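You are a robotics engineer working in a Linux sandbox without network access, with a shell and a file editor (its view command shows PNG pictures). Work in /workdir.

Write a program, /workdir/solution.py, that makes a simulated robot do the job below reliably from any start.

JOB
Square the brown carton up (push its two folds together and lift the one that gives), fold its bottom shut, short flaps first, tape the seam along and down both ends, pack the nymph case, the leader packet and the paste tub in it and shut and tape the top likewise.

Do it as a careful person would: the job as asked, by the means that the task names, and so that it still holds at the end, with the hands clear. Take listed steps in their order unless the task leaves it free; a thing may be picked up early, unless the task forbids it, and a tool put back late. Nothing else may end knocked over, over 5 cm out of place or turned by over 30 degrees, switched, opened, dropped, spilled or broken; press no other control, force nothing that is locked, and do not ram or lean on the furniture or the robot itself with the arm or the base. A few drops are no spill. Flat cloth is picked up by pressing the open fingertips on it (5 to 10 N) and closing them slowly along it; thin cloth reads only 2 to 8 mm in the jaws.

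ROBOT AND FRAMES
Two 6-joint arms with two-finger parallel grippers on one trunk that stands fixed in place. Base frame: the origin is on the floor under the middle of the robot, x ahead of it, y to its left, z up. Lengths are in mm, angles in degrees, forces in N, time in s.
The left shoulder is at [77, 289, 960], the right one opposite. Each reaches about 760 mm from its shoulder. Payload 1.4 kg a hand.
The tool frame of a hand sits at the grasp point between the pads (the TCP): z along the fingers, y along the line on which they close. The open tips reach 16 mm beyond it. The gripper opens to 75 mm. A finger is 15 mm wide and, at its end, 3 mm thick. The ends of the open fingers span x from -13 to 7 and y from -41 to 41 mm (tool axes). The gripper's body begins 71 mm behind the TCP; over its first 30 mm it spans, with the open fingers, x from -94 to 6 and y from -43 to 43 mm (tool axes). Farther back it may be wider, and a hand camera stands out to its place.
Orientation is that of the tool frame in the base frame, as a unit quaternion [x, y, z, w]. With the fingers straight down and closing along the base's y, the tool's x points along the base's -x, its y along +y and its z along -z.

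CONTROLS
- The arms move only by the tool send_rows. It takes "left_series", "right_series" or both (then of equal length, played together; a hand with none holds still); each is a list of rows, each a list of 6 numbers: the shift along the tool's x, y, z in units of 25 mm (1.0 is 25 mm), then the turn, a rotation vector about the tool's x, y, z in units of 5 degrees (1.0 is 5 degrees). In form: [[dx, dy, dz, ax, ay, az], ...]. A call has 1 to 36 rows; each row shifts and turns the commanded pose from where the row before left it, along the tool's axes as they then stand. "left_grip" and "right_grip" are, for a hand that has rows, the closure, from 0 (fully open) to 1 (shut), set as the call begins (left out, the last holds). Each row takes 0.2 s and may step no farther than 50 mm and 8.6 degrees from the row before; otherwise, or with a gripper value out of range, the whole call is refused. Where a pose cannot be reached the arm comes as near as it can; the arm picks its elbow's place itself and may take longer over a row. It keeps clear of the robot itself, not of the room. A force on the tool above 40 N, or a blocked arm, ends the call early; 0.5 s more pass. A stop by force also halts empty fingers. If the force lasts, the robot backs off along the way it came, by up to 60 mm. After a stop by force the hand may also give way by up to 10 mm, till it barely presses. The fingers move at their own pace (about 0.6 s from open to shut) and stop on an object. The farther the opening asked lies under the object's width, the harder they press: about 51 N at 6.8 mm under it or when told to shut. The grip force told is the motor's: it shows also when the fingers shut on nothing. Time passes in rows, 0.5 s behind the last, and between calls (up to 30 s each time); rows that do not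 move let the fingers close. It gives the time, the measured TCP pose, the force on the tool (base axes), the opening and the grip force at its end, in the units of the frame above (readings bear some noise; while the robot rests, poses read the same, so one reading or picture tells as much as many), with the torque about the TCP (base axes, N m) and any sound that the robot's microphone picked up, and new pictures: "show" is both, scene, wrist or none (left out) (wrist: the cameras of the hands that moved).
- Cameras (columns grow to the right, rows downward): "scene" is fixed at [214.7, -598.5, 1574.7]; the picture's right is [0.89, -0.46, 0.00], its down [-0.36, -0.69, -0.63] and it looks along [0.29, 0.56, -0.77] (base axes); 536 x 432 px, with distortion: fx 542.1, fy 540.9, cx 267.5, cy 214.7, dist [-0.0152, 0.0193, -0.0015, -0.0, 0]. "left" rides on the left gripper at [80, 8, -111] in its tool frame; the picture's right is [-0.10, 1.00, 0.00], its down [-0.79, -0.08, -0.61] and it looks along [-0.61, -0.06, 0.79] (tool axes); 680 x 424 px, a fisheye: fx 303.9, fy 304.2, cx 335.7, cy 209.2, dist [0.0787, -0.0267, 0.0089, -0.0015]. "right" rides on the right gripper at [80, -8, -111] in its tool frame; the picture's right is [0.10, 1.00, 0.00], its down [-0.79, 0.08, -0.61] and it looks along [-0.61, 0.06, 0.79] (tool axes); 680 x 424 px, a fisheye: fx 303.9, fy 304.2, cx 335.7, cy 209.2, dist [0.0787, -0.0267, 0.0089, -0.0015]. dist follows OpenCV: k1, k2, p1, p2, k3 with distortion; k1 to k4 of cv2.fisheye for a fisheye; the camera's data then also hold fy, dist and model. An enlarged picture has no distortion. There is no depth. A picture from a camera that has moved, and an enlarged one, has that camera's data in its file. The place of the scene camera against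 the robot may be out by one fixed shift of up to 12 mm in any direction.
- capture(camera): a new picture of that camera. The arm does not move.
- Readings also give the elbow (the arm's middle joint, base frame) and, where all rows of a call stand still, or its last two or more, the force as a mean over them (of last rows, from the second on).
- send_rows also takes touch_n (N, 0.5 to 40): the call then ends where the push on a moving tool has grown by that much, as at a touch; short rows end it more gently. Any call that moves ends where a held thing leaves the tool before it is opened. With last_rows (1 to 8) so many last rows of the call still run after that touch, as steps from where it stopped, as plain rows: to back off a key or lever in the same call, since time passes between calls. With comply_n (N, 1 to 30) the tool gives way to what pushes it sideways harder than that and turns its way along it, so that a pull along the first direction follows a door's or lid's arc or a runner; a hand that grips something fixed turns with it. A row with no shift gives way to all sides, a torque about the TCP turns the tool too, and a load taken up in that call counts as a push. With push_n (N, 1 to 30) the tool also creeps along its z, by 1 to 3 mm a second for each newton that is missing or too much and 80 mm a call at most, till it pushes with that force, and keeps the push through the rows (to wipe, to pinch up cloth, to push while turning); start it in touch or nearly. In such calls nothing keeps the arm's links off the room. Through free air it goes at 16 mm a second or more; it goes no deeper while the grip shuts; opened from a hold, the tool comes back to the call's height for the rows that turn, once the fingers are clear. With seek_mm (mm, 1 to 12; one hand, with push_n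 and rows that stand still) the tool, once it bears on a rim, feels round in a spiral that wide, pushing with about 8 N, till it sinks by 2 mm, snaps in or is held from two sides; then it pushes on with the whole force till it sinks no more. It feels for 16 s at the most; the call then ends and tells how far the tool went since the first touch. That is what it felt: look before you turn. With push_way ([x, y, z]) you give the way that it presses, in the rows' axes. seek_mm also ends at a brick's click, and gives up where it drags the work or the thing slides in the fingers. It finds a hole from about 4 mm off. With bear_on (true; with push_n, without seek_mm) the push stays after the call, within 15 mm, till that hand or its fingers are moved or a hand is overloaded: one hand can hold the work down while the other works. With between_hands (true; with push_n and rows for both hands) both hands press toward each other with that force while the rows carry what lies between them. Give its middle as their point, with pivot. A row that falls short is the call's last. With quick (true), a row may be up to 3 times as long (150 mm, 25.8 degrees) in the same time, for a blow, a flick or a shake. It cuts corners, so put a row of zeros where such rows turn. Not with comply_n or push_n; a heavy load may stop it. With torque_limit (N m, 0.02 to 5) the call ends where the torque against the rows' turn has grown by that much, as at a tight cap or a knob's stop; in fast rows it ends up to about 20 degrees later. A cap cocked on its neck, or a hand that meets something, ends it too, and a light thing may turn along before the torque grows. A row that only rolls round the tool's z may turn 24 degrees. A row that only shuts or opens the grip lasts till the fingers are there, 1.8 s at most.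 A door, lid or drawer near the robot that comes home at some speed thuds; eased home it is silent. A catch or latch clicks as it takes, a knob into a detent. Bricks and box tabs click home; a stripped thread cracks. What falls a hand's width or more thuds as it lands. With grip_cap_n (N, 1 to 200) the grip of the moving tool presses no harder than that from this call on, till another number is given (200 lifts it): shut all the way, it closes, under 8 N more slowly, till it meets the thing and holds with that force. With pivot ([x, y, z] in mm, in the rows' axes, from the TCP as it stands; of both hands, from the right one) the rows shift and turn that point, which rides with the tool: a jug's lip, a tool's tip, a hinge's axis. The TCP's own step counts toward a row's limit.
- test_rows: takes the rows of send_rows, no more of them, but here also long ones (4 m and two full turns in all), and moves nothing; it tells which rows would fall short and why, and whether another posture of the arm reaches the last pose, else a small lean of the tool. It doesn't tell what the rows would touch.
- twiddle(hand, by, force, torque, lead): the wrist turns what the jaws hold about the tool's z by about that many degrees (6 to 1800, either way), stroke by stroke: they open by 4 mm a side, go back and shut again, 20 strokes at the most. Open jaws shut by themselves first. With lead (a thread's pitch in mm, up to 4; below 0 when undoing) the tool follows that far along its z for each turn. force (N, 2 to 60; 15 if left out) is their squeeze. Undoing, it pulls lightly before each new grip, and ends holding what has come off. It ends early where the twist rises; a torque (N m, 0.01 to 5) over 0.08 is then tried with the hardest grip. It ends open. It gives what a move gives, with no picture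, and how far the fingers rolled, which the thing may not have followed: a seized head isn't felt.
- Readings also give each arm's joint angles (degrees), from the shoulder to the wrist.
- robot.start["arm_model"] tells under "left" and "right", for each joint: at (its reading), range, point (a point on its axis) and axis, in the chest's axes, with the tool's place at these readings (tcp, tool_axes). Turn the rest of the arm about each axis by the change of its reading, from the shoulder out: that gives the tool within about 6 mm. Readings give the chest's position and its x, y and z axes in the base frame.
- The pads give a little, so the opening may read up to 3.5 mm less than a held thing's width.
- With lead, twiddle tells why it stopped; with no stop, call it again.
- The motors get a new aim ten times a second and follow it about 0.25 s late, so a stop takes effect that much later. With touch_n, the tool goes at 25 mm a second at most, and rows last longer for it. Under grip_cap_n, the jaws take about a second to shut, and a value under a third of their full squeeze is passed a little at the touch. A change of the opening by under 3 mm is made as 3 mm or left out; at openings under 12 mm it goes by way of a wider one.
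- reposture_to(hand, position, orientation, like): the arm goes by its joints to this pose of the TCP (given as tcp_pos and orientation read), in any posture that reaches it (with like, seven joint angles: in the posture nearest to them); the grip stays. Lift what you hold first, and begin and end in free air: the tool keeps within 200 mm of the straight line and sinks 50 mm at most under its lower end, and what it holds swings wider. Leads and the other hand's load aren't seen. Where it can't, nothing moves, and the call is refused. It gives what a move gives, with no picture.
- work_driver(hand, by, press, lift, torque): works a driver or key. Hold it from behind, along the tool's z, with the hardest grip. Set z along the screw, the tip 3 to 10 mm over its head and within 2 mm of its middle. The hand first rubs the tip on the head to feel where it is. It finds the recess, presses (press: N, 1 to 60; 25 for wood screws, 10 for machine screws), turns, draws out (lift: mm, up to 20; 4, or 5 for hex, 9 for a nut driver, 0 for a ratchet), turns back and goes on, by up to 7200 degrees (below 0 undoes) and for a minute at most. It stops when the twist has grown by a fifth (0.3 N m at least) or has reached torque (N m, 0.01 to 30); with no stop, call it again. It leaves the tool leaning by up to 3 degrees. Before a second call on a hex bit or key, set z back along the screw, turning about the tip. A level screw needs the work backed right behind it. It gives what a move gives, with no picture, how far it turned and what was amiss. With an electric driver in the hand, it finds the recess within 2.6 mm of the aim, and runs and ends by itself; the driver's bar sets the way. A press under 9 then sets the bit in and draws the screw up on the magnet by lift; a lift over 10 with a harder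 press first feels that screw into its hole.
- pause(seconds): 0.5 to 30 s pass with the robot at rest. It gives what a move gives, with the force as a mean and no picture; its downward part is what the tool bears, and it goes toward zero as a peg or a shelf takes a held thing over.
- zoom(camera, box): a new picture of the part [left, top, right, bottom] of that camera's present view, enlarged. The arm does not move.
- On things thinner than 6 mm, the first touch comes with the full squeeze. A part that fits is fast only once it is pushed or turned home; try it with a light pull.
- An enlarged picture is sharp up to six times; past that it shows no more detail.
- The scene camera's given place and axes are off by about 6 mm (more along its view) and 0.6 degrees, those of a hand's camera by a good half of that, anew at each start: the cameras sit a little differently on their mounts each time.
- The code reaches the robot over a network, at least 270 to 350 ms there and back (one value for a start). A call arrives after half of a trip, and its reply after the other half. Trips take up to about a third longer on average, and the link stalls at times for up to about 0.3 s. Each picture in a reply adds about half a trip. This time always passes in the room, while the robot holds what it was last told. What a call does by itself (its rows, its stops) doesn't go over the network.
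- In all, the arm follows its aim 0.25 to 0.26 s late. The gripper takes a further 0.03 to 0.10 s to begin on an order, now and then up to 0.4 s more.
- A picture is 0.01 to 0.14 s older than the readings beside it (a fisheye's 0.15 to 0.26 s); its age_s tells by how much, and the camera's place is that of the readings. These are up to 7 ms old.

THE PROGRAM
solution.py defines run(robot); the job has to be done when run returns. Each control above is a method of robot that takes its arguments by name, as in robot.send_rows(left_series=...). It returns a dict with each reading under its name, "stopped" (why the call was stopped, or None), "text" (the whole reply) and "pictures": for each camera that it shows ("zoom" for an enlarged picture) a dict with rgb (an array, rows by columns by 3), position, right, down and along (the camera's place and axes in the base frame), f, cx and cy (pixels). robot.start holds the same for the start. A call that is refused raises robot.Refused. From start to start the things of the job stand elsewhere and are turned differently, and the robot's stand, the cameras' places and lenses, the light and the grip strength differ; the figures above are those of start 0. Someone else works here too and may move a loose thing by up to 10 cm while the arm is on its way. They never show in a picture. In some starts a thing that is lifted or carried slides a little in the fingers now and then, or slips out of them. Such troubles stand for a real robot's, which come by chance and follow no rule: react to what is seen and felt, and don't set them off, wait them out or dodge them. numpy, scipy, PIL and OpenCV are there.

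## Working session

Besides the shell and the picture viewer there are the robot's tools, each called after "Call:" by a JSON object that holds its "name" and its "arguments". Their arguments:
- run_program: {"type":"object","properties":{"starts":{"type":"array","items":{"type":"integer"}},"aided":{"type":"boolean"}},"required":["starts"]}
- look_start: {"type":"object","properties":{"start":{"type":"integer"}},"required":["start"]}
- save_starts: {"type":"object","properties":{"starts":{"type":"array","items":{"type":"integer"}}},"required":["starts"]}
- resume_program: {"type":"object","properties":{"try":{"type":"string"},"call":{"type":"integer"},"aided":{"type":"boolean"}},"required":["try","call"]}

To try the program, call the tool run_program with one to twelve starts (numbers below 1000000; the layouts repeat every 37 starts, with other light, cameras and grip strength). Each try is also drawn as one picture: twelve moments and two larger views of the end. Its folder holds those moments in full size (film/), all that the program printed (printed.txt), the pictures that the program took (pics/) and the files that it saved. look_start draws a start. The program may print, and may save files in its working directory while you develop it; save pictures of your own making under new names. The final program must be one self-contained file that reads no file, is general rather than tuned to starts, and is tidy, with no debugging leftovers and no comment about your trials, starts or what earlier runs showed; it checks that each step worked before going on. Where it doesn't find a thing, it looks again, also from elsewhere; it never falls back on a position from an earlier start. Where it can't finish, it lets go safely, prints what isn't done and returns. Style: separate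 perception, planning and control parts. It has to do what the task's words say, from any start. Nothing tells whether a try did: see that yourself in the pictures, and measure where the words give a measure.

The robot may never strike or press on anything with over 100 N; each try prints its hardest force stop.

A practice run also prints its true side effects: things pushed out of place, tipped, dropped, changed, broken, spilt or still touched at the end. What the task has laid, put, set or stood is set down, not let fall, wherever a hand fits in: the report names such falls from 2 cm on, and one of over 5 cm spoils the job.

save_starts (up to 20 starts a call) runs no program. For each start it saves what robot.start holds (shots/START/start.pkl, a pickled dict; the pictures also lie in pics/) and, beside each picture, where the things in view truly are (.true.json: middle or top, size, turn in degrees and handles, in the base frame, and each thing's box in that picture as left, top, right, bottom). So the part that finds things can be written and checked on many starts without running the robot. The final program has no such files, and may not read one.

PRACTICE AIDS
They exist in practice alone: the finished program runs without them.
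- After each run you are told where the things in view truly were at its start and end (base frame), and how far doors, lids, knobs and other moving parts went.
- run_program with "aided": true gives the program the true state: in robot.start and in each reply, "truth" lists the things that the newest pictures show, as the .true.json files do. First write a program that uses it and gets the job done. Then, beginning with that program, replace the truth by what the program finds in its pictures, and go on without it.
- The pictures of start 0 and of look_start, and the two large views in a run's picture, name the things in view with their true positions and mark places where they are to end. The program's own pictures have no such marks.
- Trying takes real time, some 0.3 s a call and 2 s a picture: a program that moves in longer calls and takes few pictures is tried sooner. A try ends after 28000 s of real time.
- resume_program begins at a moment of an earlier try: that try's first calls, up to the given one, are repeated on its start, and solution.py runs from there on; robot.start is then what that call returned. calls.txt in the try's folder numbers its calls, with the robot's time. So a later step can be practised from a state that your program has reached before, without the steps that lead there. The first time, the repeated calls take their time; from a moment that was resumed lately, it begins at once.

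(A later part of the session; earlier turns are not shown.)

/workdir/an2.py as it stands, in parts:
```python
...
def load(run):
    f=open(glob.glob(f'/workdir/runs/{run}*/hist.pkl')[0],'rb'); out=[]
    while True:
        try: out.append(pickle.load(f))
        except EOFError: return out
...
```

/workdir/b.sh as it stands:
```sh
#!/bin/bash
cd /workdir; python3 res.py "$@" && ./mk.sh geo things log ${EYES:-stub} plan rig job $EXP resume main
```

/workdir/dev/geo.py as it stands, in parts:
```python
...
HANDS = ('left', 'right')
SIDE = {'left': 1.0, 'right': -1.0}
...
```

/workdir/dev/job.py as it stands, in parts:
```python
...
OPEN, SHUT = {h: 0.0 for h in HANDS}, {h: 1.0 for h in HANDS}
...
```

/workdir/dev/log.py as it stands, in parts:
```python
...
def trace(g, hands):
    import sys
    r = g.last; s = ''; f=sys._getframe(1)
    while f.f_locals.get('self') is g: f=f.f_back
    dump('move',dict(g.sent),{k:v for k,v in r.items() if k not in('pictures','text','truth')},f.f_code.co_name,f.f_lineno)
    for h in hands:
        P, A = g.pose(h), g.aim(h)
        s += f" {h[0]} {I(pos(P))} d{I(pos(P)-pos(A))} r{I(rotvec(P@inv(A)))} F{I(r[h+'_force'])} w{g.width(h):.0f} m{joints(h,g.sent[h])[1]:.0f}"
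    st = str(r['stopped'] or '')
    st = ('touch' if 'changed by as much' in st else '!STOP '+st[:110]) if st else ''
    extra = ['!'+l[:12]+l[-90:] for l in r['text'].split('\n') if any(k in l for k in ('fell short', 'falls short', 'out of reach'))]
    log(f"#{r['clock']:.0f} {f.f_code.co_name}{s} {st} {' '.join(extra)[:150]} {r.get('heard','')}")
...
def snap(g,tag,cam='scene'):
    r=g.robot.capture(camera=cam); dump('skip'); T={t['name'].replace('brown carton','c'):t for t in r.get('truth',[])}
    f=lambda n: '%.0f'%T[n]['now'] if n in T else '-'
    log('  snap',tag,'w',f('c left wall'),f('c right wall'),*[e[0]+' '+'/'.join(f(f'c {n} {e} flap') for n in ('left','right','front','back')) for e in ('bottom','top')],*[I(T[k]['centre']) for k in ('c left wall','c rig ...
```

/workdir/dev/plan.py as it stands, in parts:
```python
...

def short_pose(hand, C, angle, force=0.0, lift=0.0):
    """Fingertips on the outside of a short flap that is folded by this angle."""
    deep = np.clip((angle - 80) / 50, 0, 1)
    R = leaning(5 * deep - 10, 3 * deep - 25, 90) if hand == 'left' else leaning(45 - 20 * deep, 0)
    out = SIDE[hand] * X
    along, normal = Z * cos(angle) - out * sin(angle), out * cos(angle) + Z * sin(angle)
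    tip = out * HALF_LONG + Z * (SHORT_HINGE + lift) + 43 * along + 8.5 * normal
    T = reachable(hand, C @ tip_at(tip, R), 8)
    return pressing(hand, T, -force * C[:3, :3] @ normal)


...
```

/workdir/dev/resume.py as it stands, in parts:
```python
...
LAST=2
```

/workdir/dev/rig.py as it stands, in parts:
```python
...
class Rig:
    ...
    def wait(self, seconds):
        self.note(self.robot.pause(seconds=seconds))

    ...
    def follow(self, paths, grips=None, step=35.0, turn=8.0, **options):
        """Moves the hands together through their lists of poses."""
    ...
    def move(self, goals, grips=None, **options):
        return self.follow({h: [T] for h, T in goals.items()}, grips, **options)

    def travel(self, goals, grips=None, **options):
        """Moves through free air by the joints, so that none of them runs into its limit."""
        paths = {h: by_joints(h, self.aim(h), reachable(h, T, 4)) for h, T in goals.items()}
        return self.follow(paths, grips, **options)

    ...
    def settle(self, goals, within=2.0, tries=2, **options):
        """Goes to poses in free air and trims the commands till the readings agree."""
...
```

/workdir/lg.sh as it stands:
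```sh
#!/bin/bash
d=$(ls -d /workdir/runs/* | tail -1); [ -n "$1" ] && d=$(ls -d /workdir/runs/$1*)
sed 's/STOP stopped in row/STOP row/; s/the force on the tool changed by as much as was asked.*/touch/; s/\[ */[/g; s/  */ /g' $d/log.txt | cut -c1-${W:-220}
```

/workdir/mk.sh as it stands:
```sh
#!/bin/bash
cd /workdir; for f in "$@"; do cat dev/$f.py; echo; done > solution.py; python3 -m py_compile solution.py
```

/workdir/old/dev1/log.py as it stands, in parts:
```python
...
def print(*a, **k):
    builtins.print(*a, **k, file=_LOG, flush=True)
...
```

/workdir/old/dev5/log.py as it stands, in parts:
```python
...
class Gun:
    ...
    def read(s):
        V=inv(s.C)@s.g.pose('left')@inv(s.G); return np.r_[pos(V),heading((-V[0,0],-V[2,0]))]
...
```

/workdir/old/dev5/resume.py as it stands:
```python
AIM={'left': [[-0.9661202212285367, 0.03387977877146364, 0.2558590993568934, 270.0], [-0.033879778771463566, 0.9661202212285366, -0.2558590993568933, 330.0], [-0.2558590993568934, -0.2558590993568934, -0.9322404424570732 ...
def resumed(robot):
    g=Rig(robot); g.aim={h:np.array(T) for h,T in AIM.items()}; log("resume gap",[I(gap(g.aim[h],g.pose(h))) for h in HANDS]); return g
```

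```bash
cd /workdir; W=150 ./lg.sh | awk '/MARK/{p=1} p||!/^#/' 
```

```text
== 1 exp
 > find_flat 435,110,730 yaw0
 > find_flat 427,84,730 yaw-1
 > find_flat 424,54,730 yaw1
folds 322 320
folds 322 293
 snap max w 135 135 b 0/0/0/0 t 3/0/0/-0 427,238,811 422,36,790
 snap rest w 92 92 b 0/0/0/0 t 1/0/0/-0 428,184,804 421,-19,804
 snap max w 135 135 b 0/0/0/0 t 3/0/0/-0 424,233,806 418,32,789
 snap rest w 92 92 b 0/0/0/0 t 1/0/0/-0 424,194,804 417,-10,804
 > fit_carton 420,92,804 yaw88 sh-2 S0,0 L0,0
pinch 2.5
 snap before w 78 78 b 0/0/1/-1 t 1/0/1/-0 466,113,847 301,-6,850
 snap after w 86 86 b 0/0/1/-1 t 1/0/1/1 459,107,847 293,-11,851
 > fit_carton 375,48,846 yaw36 sh4 S0,0 L1,-1
 > fit_carton 378,44,846 yaw36 sh5 S0,0 L-2,-2
MARK 341.7
#344 experiment l 480,127,998 d2,0,-2 r1,-1,0 F-4,1,-2 w0 m14 r 264,-36,993 d-3,1,-4 r-1,1,1 F1,1,1 w0 m52 
#346 experiment l 478,126,933 d0,0,-5 r0,0,0 F3,-2,1 w0 m30 r 267,-37,933 d-1,0,-1 r0,0,0 F0,0,1 w0 m40 
#347 experiment l 482,125,936 d5,-1,-1 r0,-1,0 F2,0,-1 w0 m29 
#349 experiment l 466,114,945 d3,-2,-1 r-1,-1,0 F4,-1,1 w0 m30 r 284,-24,942 d2,3,0 r1,0,-1 F-2,-1,-1 w0 m44 
 snap 0 w 85 85 b 0/0/-2/-2 t 1/0/1/1 460,105,846 296,-16,846
#351 experiment l 457,108,945 d17,4,0 r1,-4,0 F6,2,0 w0 m28 r 292,-17,942 d-6,-4,-8 r-1,2,0 F-5,-4,0 w0 m46 
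 snap 15 w 85 85 b 10/10/-2/-2 t 1/0/1/1 462,105,847 301,-20,846
#353 experiment l 449,103,942 d23,5,1 r1,-6,0 F6,4,0 w0 m29 r 296,-13,936 d-10,-6,-11 r-1,3,0 F-7,-5,0 w0 m48 
 snap 30 w 83 83 b 26/14/-2/-2 t 1/0/1/1 465,106,846 305,-20,846
#355 experiment l 447,99,939 d27,5,4 r1,-7,0 F7,5,6 w0 m32 r 299,-12,924 d-12,-7,-11 r-2,3,0 F-7,-5,-1 w0 m49 
 snap 45 w 75 75 b 31/11/-6/-2 t 1/0/-1/4 467,104,846 324,-40,846
#357 experiment l 446,95,935 d29,3,9 r0,-7,0 F6,6,9 w0 m35 r 299,-14,910 d-14,-10,-13 r-2,4,0 F-7,-5,0 w0 m49 
 snap 60 w 74 74 b 38/6/-10/-2 t 1/0/-2/6 469,102,846 329,-46,846
#359 experiment l 456,90,926 d38,0,13 r0,-10,0 F7,6,12 w0 m40 r 304,-9,902 d-12,-5,-5 r-1,3,0 F-12,-7,15 w0 m49 
 snap 80 w 71 71 b 40/8/-13/-2 t 1/-1/-8/12 477,99,845 337,-49,846
#361 experiment l 468,88,918 d47,-1,19 r-1,-13,0 F7,5,13 w0 m44 r 314,-4,898 d-2,0,6 r1,0,0 F-12,-10,22 w0 m57 
 snap 100 w 66 66 b 41/13/-18/-3 t 1/-3/-12/14 485,99,845 345,-48,845
#362 experiment l 478,83,910 d51,-8,25 r-2,-13,0 F5,5,12 w0 m47 r 318,-7,894 d5,0,14 r1,-2,-1 F-10,-11,34 w0 m60 
 snap 120 w 66 66 b 41/19/-18/-6 t 1/-5/-18/20 490,94,843 350,-53,843
#364 experiment l 489,84,908 d3,-4,3 r0,-2,0 F3,2,0 w0 m59 r 319,-7,900 d1,1,-1 r1,0,0 F-5,-4,18 w0 m55 !STOP row 2 (right hand): the force on the too
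 snap held w 66 66 b 33/20/-13/-6 t 1/-5/-16/18 489,96,844 350,-53,844
#399 experiment l 437,92,938 d5,-1,4 r0,-3,0 F-2,2,0 w0 m37 r 307,-8,915 d-6,-4,-16 r-1,3,0 F1,1,0 w0 m49 
#400 experiment l 436,89,1008 d4,-4,4 r-1,-2,-1 F-4,1,-2 w0 m20 r 316,1,992 d3,5,-9 r1,1,0 F0,0,-1 w0 m61 
 snap rest w 64 64 b 18/8/-6/-1 t 1/-1/-6/7 429,120,854 328,-57,859
== done
```

```bash
cd /workdir; cat > res.py <<'E'
"""res.py RUN STEP[@CLOCK] [LAST] -> dev/resume.py ; res.py - 0 LAST for a fresh run"""
import sys,glob,pickle
def recs(d):
    f=open(d+'/rec.pkl','rb')
    while True:
        try: yield pickle.load(f)
        except EOFError: return
if __name__=='__main__':
    last=int(sys.argv[3]) if len(sys.argv)>3 else 99; st=''
    if sys.argv[1]!='-':
        d=glob.glob(f'/workdir/runs/{sys.argv[1]}*')[0]; k,_,t=sys.argv[2].partition('@')
        if t:
            for r in recs(d):
                if r[0]=='state':
                    if r[1]['clock']>float(t)+.3: break
                    S=r[1]
                if r[0]=='move':
                    if r[2]['clock']>float(t)+.3: break
                    S['sent']=r[1]
                    if len(r)>5: S['trim']=r[5]
                if r[0]=='call' and r[4] is not None:
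                    if r[1]=='fit_carton': S['bench'].update(carton=r[4],flat=None)
                    if r[1]=='find_gun': S['bench']['gun']=r[4]
            S['k']=int(k); S['clock']=float(t)
        else: S=[r[1] for r in recs(d) if r[0]=='state' and r[1]['k']==int(k)][0]
        st=pickle.dumps(S).hex()
        L=[l.split() for l in open(d+'/calls.txt') if l.split() and l.split()[0].isdigit()]
        print(d.split('/')[-1],min(L,key=lambda l:abs(float(l[1])-S['clock'])))
    open('/workdir/dev/resume.py','w').write(f'STATE={st!r}\nLAST={last}\n')
E
sed -i "s/f.f_code.co_name,f.f_lineno)$/f.f_code.co_name,f.f_lineno,dict(g.trim))/" dev/log.py
python3 - <<'E'
s=open('/workdir/dev/plan.py').read()
s=s.replace("def short_pose(hand, C, angle, force=0.0, lift=0.0):","def short_pose(hand, C, angle, force=0.0, lift=0.0, aside=0.0):")
s=s.replace("+ 43 * along + 8.5 * normal\n","+ 43 * along + 8.5 * normal + SIDE[hand] * aside * Y\n")
open('/workdir/dev/plan.py','w').write(s)
E
cat > dev/exp.py <<'E'
def experiment(job):
    rig,bench=job.rig,job.bench
    C = bench.carton.pose; asd=12
    rig.travel({h: short_pose(h, C, -25, lift=62) for h in HANDS}, SHUT)
    rig.settle({h: short_pose(h, C, -25,aside=asd) for h in HANDS}, tries=1, step=15)
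    for a in (0,15,30,45,60,80,100,120,135,145,155):
        if rig.move({h: short_pose(h, C, a, min(5.5, a / 4) if a < 80 else 4, aside=asd*np.interp(a,(45,90),(1,0))) for h in HANDS}, step=8): break
        snap(rig,a)
    rig.wait(30); snap(rig,'held')
    rig.follow({h: [short_pose(h, C, a) for a in (130, 105, 80, 55)] for h in HANDS}, step=15)
    rig.move({h: short_pose(h, C, 55, lift=70) for h in HANDS}, step=20)
    snap(rig,'rest')
E
EXP=exp ./b.sh 066 4@341.7 5
```

```text
066_start10 ['163', '341.7', 's', 'pause']
```

```bash
cd /workdir; ls; cat b.sh; cat lg.sh; wc -l dev/*.py solution.py; cat dev/exp.py
```

```text
__pycache__
an1.py
an2.py
an3.py
b.sh
clear.py
dev
dry.py
hs.py
k1.py
k10.py
k11.py
k12.py
k13.py
k14.py
k15.py
k16.py
k2.py
k3.py
k4.py
k5.py
k6.py
k7.py
k8.py
k9.py
kin_test.py
kin_test2.py
layouts.py
lg.sh
mk.sh
montage.py
old
ortho.py
pics
res.py
runs
shots
sl.sh
solution.py
start0
tab.py
tab2.py
view
#!/bin/bash
cd /workdir; python3 res.py "$@" && ./mk.sh geo things log ${EYES:-stub} plan rig job $EXP resume main
#!/bin/bash
d=$(ls -d /workdir/runs/* | tail -1); [ -n "$1" ] && d=$(ls -d /workdir/runs/$1*)
sed 's/STOP stopped in row/STOP row/; s/the force on the tool changed by as much as was asked.*/touch/; s/\[ */[/g; s/  */ /g' $d/log.txt | cut -c1-${W:-220}
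    69 dev/base.py
    12 dev/exp.py
   166 dev/geo.py
   614 dev/job.py
    83 dev/log.py
    20 dev/main.py
    55 dev/mot.py
   262 dev/plan.py
     2 dev/resume.py
   138 dev/rig.py
    29 dev/sq.py
    18 dev/stub.py
    23 dev/things.py
    15 dev/x.py
  1348 solution.py
  2854 total
def experiment(job):
    rig,bench=job.rig,job.bench
    C = bench.carton.pose; asd=12
    rig.travel({h: short_pose(h, C, -25, lift=62) for h in HANDS}, SHUT)
    rig.settle({h: short_pose(h, C, -25,aside=asd) for h in HANDS}, tries=1, step=15)
    for a in (0,15,30,45,60,80,100,120,135,145,155):
        if rig.move({h: short_pose(h, C, a, min(5.5, a / 4) if a < 80 else 4, aside=asd*np.interp(a,(45,90),(1,0))) for h in HANDS}, step=8): break
        snap(rig,a)
    rig.wait(30); snap(rig,'held')
    rig.follow({h: [short_pose(h, C, a) for a in (130, 105, 80, 55)] for h in HANDS}, step=15)
    rig.move({h: short_pose(h, C, 55, lift=70) for h in HANDS}, step=20)
    snap(rig,'rest')
```

```bash
cd /workdir; cat dev/geo.py dev/things.py
```

```text
import math

import cv2
import numpy as np
from scipy.optimize import least_squares
from scipy.spatial.transform import Rotation

# ---------------------------------------------------------------- geometry
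# Poses are 4 x 4 matrices; lengths are in mm and angles in degrees.

X, Y, Z = np.eye(3)
HANDS = ('left', 'right')
SIDE = {'left': 1.0, 'right': -1.0}


def vec(*a):
    return np.array(a, float)


def unit(v):
    return np.asarray(v, float) / np.linalg.norm(v)


def sin(deg):
    return math.sin(math.radians(deg))


def cos(deg):
    return math.cos(math.radians(deg))


def wrap(deg, period=360.0):
    return (deg + period / 2) % period - period / 2


def heading(v):
    return math.degrees(math.atan2(v[1], v[0]))


def from_rotvec(v):
    return Rotation.from_rotvec(np.radians(v)).as_matrix()


def rotvec(R):
    return np.degrees(Rotation.from_matrix(R[:3, :3]).as_rotvec())


def rot(axis, deg):
    return from_rotvec(unit(axis) * deg)


def frame(z, x):
    """The orientation with this z axis whose x axis lies nearest to the given one."""
    z = unit(z)
    x = unit(x - z * (x @ z))
    return np.column_stack([x, np.cross(z, x), z])


def pose(p=(0, 0, 0), R=np.eye(3)):
    T = np.eye(4)
    T[:3, :3], T[:3, 3] = R, p
    return T


def pos(T):
    return T[:3, 3].copy()


def inv(T):
    return pose(-T[:3, :3].T @ T[:3, 3], T[:3, :3].T)


def apply(T, points):
    return np.asarray(points, float) @ T[:3, :3].T + T[:3, 3]


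def shifted(T, v):
    return pose(pos(T) + v, T[:3, :3])


def placed(x, y, z, yaw):
    return pose((x, y, z), rot(Z, yaw))


def blend(A, B, t):
    turn = rotvec(A[:3, :3].T @ B[:3, :3])
    return pose(pos(A) + t * (pos(B) - pos(A)), A[:3, :3] @ from_rotvec(t * turn))


def gap(A, B):
    """Distance and angle between two poses."""
    return np.linalg.norm(pos(A) - pos(B)), np.linalg.norm(rotvec(A[:3, :3].T @ B[:3, :3]))


DOWN = frame(-Z, -X)
TIP = 16.0


def tip_at(p, R):
    """The tool pose that puts the fingertips at p."""
    return pose(p - TIP * R[:, 2], R)


def tip_of(T):
    return apply(T, (0, 0, TIP))


# ---------------------------------------------------------------- arm model

LIMITS = np.array([[-148, 173], [-88, 118], [2, 175], [-88, 88], [2, 178], [-118, 118]], float)
STIFFNESS = vec(300, 250, 250, 13, 13, 7)        # N m per radian
UPPER_ARM, FOREARM = 264.0, math.hypot(245, 60)
WRIST = vec(-44.0, 0, -166.3)                    # in the tool frame


def shoulder(hand):
    return vec(60, 300 * SIDE[hand], 960)


def joints(hand, T):
    """Joint angles for a tool pose, and the margin to the limits (below 0: out of reach)."""
    s = SIDE[hand]
    w = apply(T, WRIST) - shoulder(hand)
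    azimuth = heading(w)
    R = rot(Z, -azimuth) @ T[:3, :3]
    yaw = math.degrees(math.asin(np.clip(R[1, 2], -1, 1)))
    pitch = wrap(math.degrees(math.atan2(-R[2, 2], R[0, 2])) - 90) + 90
    r = math.hypot(w[0], w[1]) - 20 - 74 * cos(pitch)
    h = w[2] + 74 * sin(pitch)
    d, a, b = math.hypot(r, h), UPPER_ARM, FOREARM
    elbow = math.acos(np.clip((a * a + b * b - d * d) / (2 * a * b), -1, 1))
    lift = math.atan2(h, r) + math.acos(np.clip((a * a + d * d - b * b) / (2 * a * d), -1, 1))
    q2 = 90 - math.degrees(lift)
    q3 = 180 - math.degrees(elbow - math.atan2(60, 245))
    roll = heading((rot(Y, pitch) @ rot(Z, yaw) @ frame(X, -Z)).T @ R[:, 0])
    q = vec(-s * azimuth, q2, q3, pitch - q2 - q3 + 90, 90 + s * yaw, -s * roll)
    return q, min(np.min(q - LIMITS[:, 0]), np.min(LIMITS[:, 1] - q), a + b - d)


def forward(hand, q):
    """Tool pose for these joint angles, and the joints' centres from shoulder to wrist."""
    s = SIDE[hand]
    R = rot(Z, -s * q[0])
    points = [shoulder(hand) + R @ vec(20, 0, 0)]
    for angle, link in ((q[1], (0, 0, 264)), (q[2] - 90, (245, 0, 60)), (q[3], (74, 0, 0))):
        R = R @ rot(Y, angle)
        points.append(points[-1] + R @ vec(*link))
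    R = R @ rot(Z, s * (q[4] - 90)) @ rot(X, -s * q[5]) @ frame(X, -Z)
    return pose(points[-1] - R @ WRIST, R), points


def loaded(hand, T, pushes):
    """The command with which the soft arm stands at T while it exerts these (force, point) pairs."""
    q, _ = joints(hand, T)
    here = forward(hand, q)[0]
    torque = np.zeros(6)
    for i in range(6):
        moved = forward(hand, q + 0.01 * np.eye(6)[i])[0]
        for force, at in pushes:
            point = apply(inv(T), at)
            torque[i] += (apply(moved, point) - apply(here, point)) @ force / 1000 / math.radians(0.01)
    return forward(hand, q + np.degrees(torque / STIFFNESS))[0] @ inv(here) @ T


def pressing(hand, T, force, at=None):
    return loaded(hand, T, [(force, tip_of(T) if at is None else at)])
# ---------------------------------------------------------------- the things of the job

TABLE = 730.0

# The carton's frame lies in the middle of its walls: x along the seam, z to the end being worked on.
HALF_LONG, HALF_SHORT, BOARD, FLAP = 100.0, 70.0, 3.5, 70.0
SHORT_HINGE, LONG_HINGE = 42.0, 46.0
SHUT_FACE = LONG_HINGE + BOARD
ON_FLAPS, ON_BOTTOM = TABLE + LONG_HINGE + FLAP, TABLE + 48
# The flat carton's frame lies under its middle: the bottom flaps point along -x, the folds lie on y.
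FOLD = HALF_LONG + HALF_SHORT
FLAT_SIZE = (2 * (LONG_HINGE + FLAP), 2 * FOLD, 11.0)

# The gun's frame lies in its roller: x from the handle to the roller, z along the roller's axis.
ROLLER, ROLLER_HALF = 12.0, 25.0
GUN_LEVEL = TABLE + 29
GUN_MIDDLE = vec(-141.5, 50.5, 0)
TAPE_ROLL = vec(-107.5, 60, 0)
GUN_WEIGHT = 5.0

CASE, PACKET, TUB = 'nymph case', 'leader packet', 'paste tub'
SIZE = {CASE: (96.0, 56.0, 26.0), PACKET: (80.0, 52.0, 28.0), TUB: (45.0, 45.0, 32.0)}
```

```bash
cd /workdir; cat dev/plan.py
```

```text
# ---------------------------------------------------------------- planning: poses of the hands

def up(T, height):
    return shifted(T, Z * height)


def backed(T, distance):
    return T @ pose((0, 0, -distance))


def leaning(toward_x, toward_y, camera=180.0):
    """Fingers that point down and lean toward x and y; the camera rides at this heading."""
    return from_rotvec(vec(toward_y, -toward_x, 0)) @ rot(Z, camera - 180) @ DOWN


def margin(hand, *poses):
    return min(joints(hand, T)[1] for T in poses)


def reachable(hand, T, wanted=6.0):
    """The pose leant about its fingertips, away from the shoulder, as far as the arm needs."""
    axis = np.cross(tip_of(T) - shoulder(hand), Z)
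    best = T
    for lean in range(3, 40, 3):
        if margin(hand, best) >= wanted:
            break
        leant = tip_at(tip_of(T), rot(axis, lean) @ T[:3, :3])
        best = max(best, leant, key=lambda P: margin(hand, P))
    return best


def by_joints(hand, A, B):
    """A path on which the joints turn evenly and the tool does not dip below both ends."""
    a, b = joints(hand, A)[0], joints(hand, B)[0]
    path = [forward(hand, a + t * (b - a))[0] for t in np.linspace(0, 1, 9)[1:-1]]
    low = min(A[2, 3], B[2, 3])
    return [up(T, max(0.0, low - T[2, 3])) for T in path] + [B]


def dragging(hand, path, force=5.0):
    """Commands that press the fingertips down along a path and overcome the friction of what they drag."""
    ways = [np.zeros(3)] + [unit(tip_of(B) - tip_of(A) + 1e-6) for A, B in zip(path, path[1:])]
    return [pressing(hand, T, force * (0.55 * way - Z)) for T, way in zip(path, ways)]


def watching(hand, target, bearing=None, slant=47.0, distance=385.0):
    """The pose that shows the target above the fingers, seen along this bearing and slant."""
    bearing = -SIDE[hand] * 62 if bearing is None else bearing
    sight = rot(Z, bearing) @ vec(sin(slant), 0, -cos(slant))
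    R = rot(Z, bearing) @ leaning(slant - 22, 0)
    return reachable(hand, pose(target - distance * sight - R @ vec(80, 8 * SIDE[hand], -111), R), 4)


def surveying(hand, x, y, bearing):
    return pose((x, SIDE[hand] * y, TABLE + 305), rot(Z, -SIDE[hand] * bearing) @ leaning(10, 0))


OVERVIEW = ((330, 490, 70), (280, 170, 25))
SECOND_OVERVIEW = ((300, 400, 0), (400, 300, 80), (250, 120, -20))


def parked(hand):
    return surveying(hand, 280, 380, 0)


def work_spot(edge, back):
    """Where the carton is shut: well on the table, clear of what stands behind, in reach of both arms.

    The seam runs to the right of the right forearm, so that the tape gun passes it.
    """
    x = max(edge + 73, min(405, back - 210), 348)
    y = np.interp(x, (348, 448), (55, 22))
    return vec(x, y, heading(vec(x, y, 0) - shoulder('right')) - 11)


# the flat carton

def slide_pose(hand, F, at):
    """Fingertips on the flat carton, at this point of it."""
    tip = apply(F, np.r_[at, 11])
    return reachable(hand, tip_at(tip, rot(Z, heading(tip - shoulder(hand))) @ leaning(30, 0)), 15)


def fold_pose(hand, F, y, z):
    """Shut fingertips beside a fold of the flat carton."""
    return F @ tip_at(vec(0, y, z), leaning(0, -35 * SIDE[hand]))


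def wall_pose(F, hinge, angle, radius=130.0):
    """The right fingertips behind the wall that rises about this hinge."""
    return fold_pose('right', F, hinge[0] - radius * cos(angle), hinge[1] + radius * sin(angle))


def lying_tube(F):
    """The carton's frame once it is squared up where it lay flat."""
    return F @ pose((0, 35, HALF_SHORT + 2), np.column_stack([Y, -Z, -X]))


def upper_flap_grasp(bend):
    """The right hand's pinch on the lying tube's upper flap, which is bent up by so much."""
    hinge = pose((0, -68, LONG_HINGE))
    grasp = pose((-30, -68, 84), frame(vec(1, 0, -1), vec(-1, 0, -1)))
    return hinge @ pose(R=rot(X, bend)) @ inv(hinge) @ grasp


def truing_pose(C, x, lift=0.0):
    """The left fingertips behind the far end wall of the standing tube."""
    return reachable('left', C @ tip_at(vec(x, 45, 20 + lift), leaning(0, -55, 90)))


# the flaps

def splay_pose(hand, C, y, z):
    """Fingertips inside a long flap."""
    R = rot(Y, -10 if hand == 'left' else -20) @ rot(X, -25 * SIDE[hand]) @ DOWN
    return reachable(hand, C @ tip_at(vec(-40, SIDE[hand] * y, z), R))


def short_pose(hand, C, angle, force=0.0, lift=0.0, aside=0.0):
    """Fingertips on the outside of a short flap that is folded by this angle."""
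    deep = np.clip((angle - 80) / 50, 0, 1)
    R = leaning(5 * deep - 10, 3 * deep - 25, 90) if hand == 'left' else leaning(45 - 20 * deep, 0)
    out = SIDE[hand] * X
    along, normal = Z * cos(angle) - out * sin(angle), out * cos(angle) + Z * sin(angle)
    tip = out * HALF_LONG + Z * (SHORT_HINGE + lift) + 43 * along + 8.5 * normal + SIDE[hand] * aside * Y
    T = reachable(hand, C @ tip_at(tip, R), 8)
    return pressing(hand, T, -force * C[:3, :3] @ normal)


def ramp(C, side, slope, y, z, x, roll):
    """The right fingers' sloping backs laid across the carton, with their tips on this side."""
    back = unit(vec(0, -side, math.tan(math.radians(slope))))
    R = rot(back, roll) @ frame(back, Z) @ frame(vec(-cos(39), 0, -sin(39)), -Z).T
    return C @ pose(vec(x, side * y, z) - R @ vec(-10, 0, TIP), R)


def long_pose(C, side, angle, force=0.0, lift=0.0, inward=0.0):
    """The right fingers' backs on the free edge of a long flap; the one on side -1 goes first."""
    y = HALF_SHORT - FLAP * sin(angle) + BOARD * cos(angle)
    z = LONG_HINGE + FLAP * cos(angle) + BOARD * sin(angle)
    x, level, least = (0, (50, 88), 60) if side < 0 else (30, (20, 50), 38)
    slope = float(np.interp(angle, level, (28, 0)))
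    reach = max(least, y + 24)
    T = ramp(C, side, slope, reach - inward, z + lift - (reach - y) * math.tan(math.radians(slope)), x, 35 * side)
    slant = float(np.interp(angle, (25, 55), (18, 0)))
    push = -force * C[:3, :3] @ vec(0, side * sin(slant), cos(slant))
    return pressing('right', T, push, apply(C, (x, side * y, z)))


def hold_pose(C, z, reach, force=0.0):
    """The right fingers across the far half of the seam, on both long flaps."""
    T = ramp(C, 1, 7, reach, z, 50, 20)
    return pressing('right', T, -force * Z, apply(C, (50, 0, SHUT_FACE)))


def steady_pose(C, lift=0.0, force=0.0):
    """The right fingertips on the shut carton beside the seam, with the camera on the seam."""
    T = ramp(C, 1, 16, -42, SHUT_FACE + lift, -20, 10)
    return pressing('right', T, -force * Z)


# turning the carton over

def clamp_pose(hand, C, end, angle, force=0.0, clear=0.0):
    """Fingertips on a long wall while the carton is tipped over its far edge, which ends at end."""
    edge = blend(C @ pose((103, 0, TABLE - ON_FLAPS)), end, min(1, angle / 60))
    lift = np.interp(angle, (0, 30, 50, 65, 72, 90), (0, 0, 15, 15, 0, -6))
    tip = Z * lift + rot(Y, angle) @ vec(-186, SIDE[hand] * (74.5 + clear), 136)
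    pitch = 0.8 * (np.clip(angle, 30, 70) - 50) - (10 if hand == 'left' else 25)
    T = reachable(hand, edge @ tip_at(tip, rot(Y, pitch) @ rot(X, -38 * SIDE[hand]) @ DOWN))
    return pressing(hand, T, -SIDE[hand] * force * edge[:3, 1])


def righting(lying, C, t):
    """The carton's pose on its way from lying on an end wall to standing at C."""
    tilt, yaw = 90 * (1 - t), heading(lying[:3, 1]) - 90
    p = pos(lying) + t * (pos(C) - pos(lying))
    p[2] = TABLE + 103.5 * sin(tilt) + 50 * cos(tilt) + 22
    return pose(p, rot(Z, yaw + t * (heading(C[:3, 0]) - yaw)) @ rot(Y, -tilt))


def side_flap_grasp(lying, C):
    """The left hand's pinch on the side flap of the lying carton, as steep as the arm's reach allows."""
    def grasp(lean):
        return pose((20 + max(0, 18 - lean), 72, 94), rot(Y, lean) @ DOWN)

    def ease(lean):
        ends = lying @ backed(grasp(lean), 52), righting(lying, C, 1) @ backed(grasp(lean), 35)
        return min(margin('left', *ends), 8) + 0.1 * lean

    return grasp(max(range(-12, 31, 3), key=ease))


# the tape gun

CARRY_GRASP = pose((-200, 33.5, -3), leaning(10, 0))
TAPING_GRASP = pose((-195, 33.5, -3), leaning(5, 0) @ rot(Z, 180))


def gun_ready(edge):
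    """How the gun must lie for the left hand to take it with the camera toward the roller."""
    return placed(max(445, edge + 125), 420, GUN_LEVEL, -62) @ pose(-GUN_MIDDLE)


def gun_pose(C, roller, pitch):
    """The gun with its roller at this point of the carton and its handle raised by pitch ahead of it."""
    back, side = vec(-cos(pitch), 0, -sin(pitch)), vec(-sin(pitch), 0, cos(pitch))
    return C @ pose(roller, np.column_stack([back, side, np.cross(back, side)]))


def taping_pose(C, roller, pitch, push=(0, 0)):
    """The left hand's command for that, bearing the gun and pushing along the carton's x and z."""
    U = gun_pose(C, roller, pitch)
    loads = [(GUN_WEIGHT * Z, apply(U, (-130, 48, 0))), (C[:3, :3] @ vec(push[0], 0, push[1]), pos(U))]
    return loaded('left', U @ TAPING_GRASP, loads)


# the contents

# name: (grasp point off the middle, y of the fingers in the carton, side of the camera, z of the foot)
STOWAGE = {CASE: (27, 35, 1, -44), PACKET: (6, -34, -1, -17), TUB: (0, 43, 1, -17)}
GRIP_DEPTH = 16.0
GRASP_REACH = 470.0


def item_grasps(name, offset):
    """Upright grasps across an item, in its frame."""
    tip = vec(-offset, 0, SIZE[name][2] / 2 - GRIP_DEPTH)
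    return [pose(R=rot(Z, a)) @ tip_at(tip, DOWN) for a in range(0, 360, 15 if name == TUB else 180)]


def item_grasp(name, A, offset):
    """The grasp that suits the right arm best, or None if the item is out of its reach."""
    def ease(T):
        return min(margin('right', T, up(T, 60)), 25) - 0.02 * abs(joints('right', T)[0][5])

    best = max((A @ T for T in item_grasps(name, offset)), key=ease)
    return best if margin('right', best, up(best, 60)) > 3 else None


def drag_pose(name, A, lift=0.0):
    """The right fingertips on top of an item."""
    tip = pos(A) + Z * (SIZE[name][2] / 2 + lift)
    return reachable('right', tip_at(tip, rot(Z, heading(tip - shoulder('right'))) @ leaning(35, 0)), 12)


def stowing_pose(name, C, z):
    """The right hand over an item's place in the carton, with its fingertips at height z."""
    _, y, camera, _ = STOWAGE[name]
    y *= np.interp(z, (60, 150), (1, 0.6))
    return reachable('right', C @ tip_at(vec(0, y, z), leaning(0, 0, 90 * camera)), 3)


def footprint(T, size):
    """Points that cover a thing's outline on the table."""
    grid = [np.linspace(-s / 2, s / 2, int(s / 20) + 2) for s in size[:2]]
    return apply(T, [(x, y, 0) for x in grid[0] for y in grid[1]])[:, :2]


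def distance(a, b):
    return float(np.sqrt(((a[:, None] - b[None]) ** 2).sum(2).min()))
```

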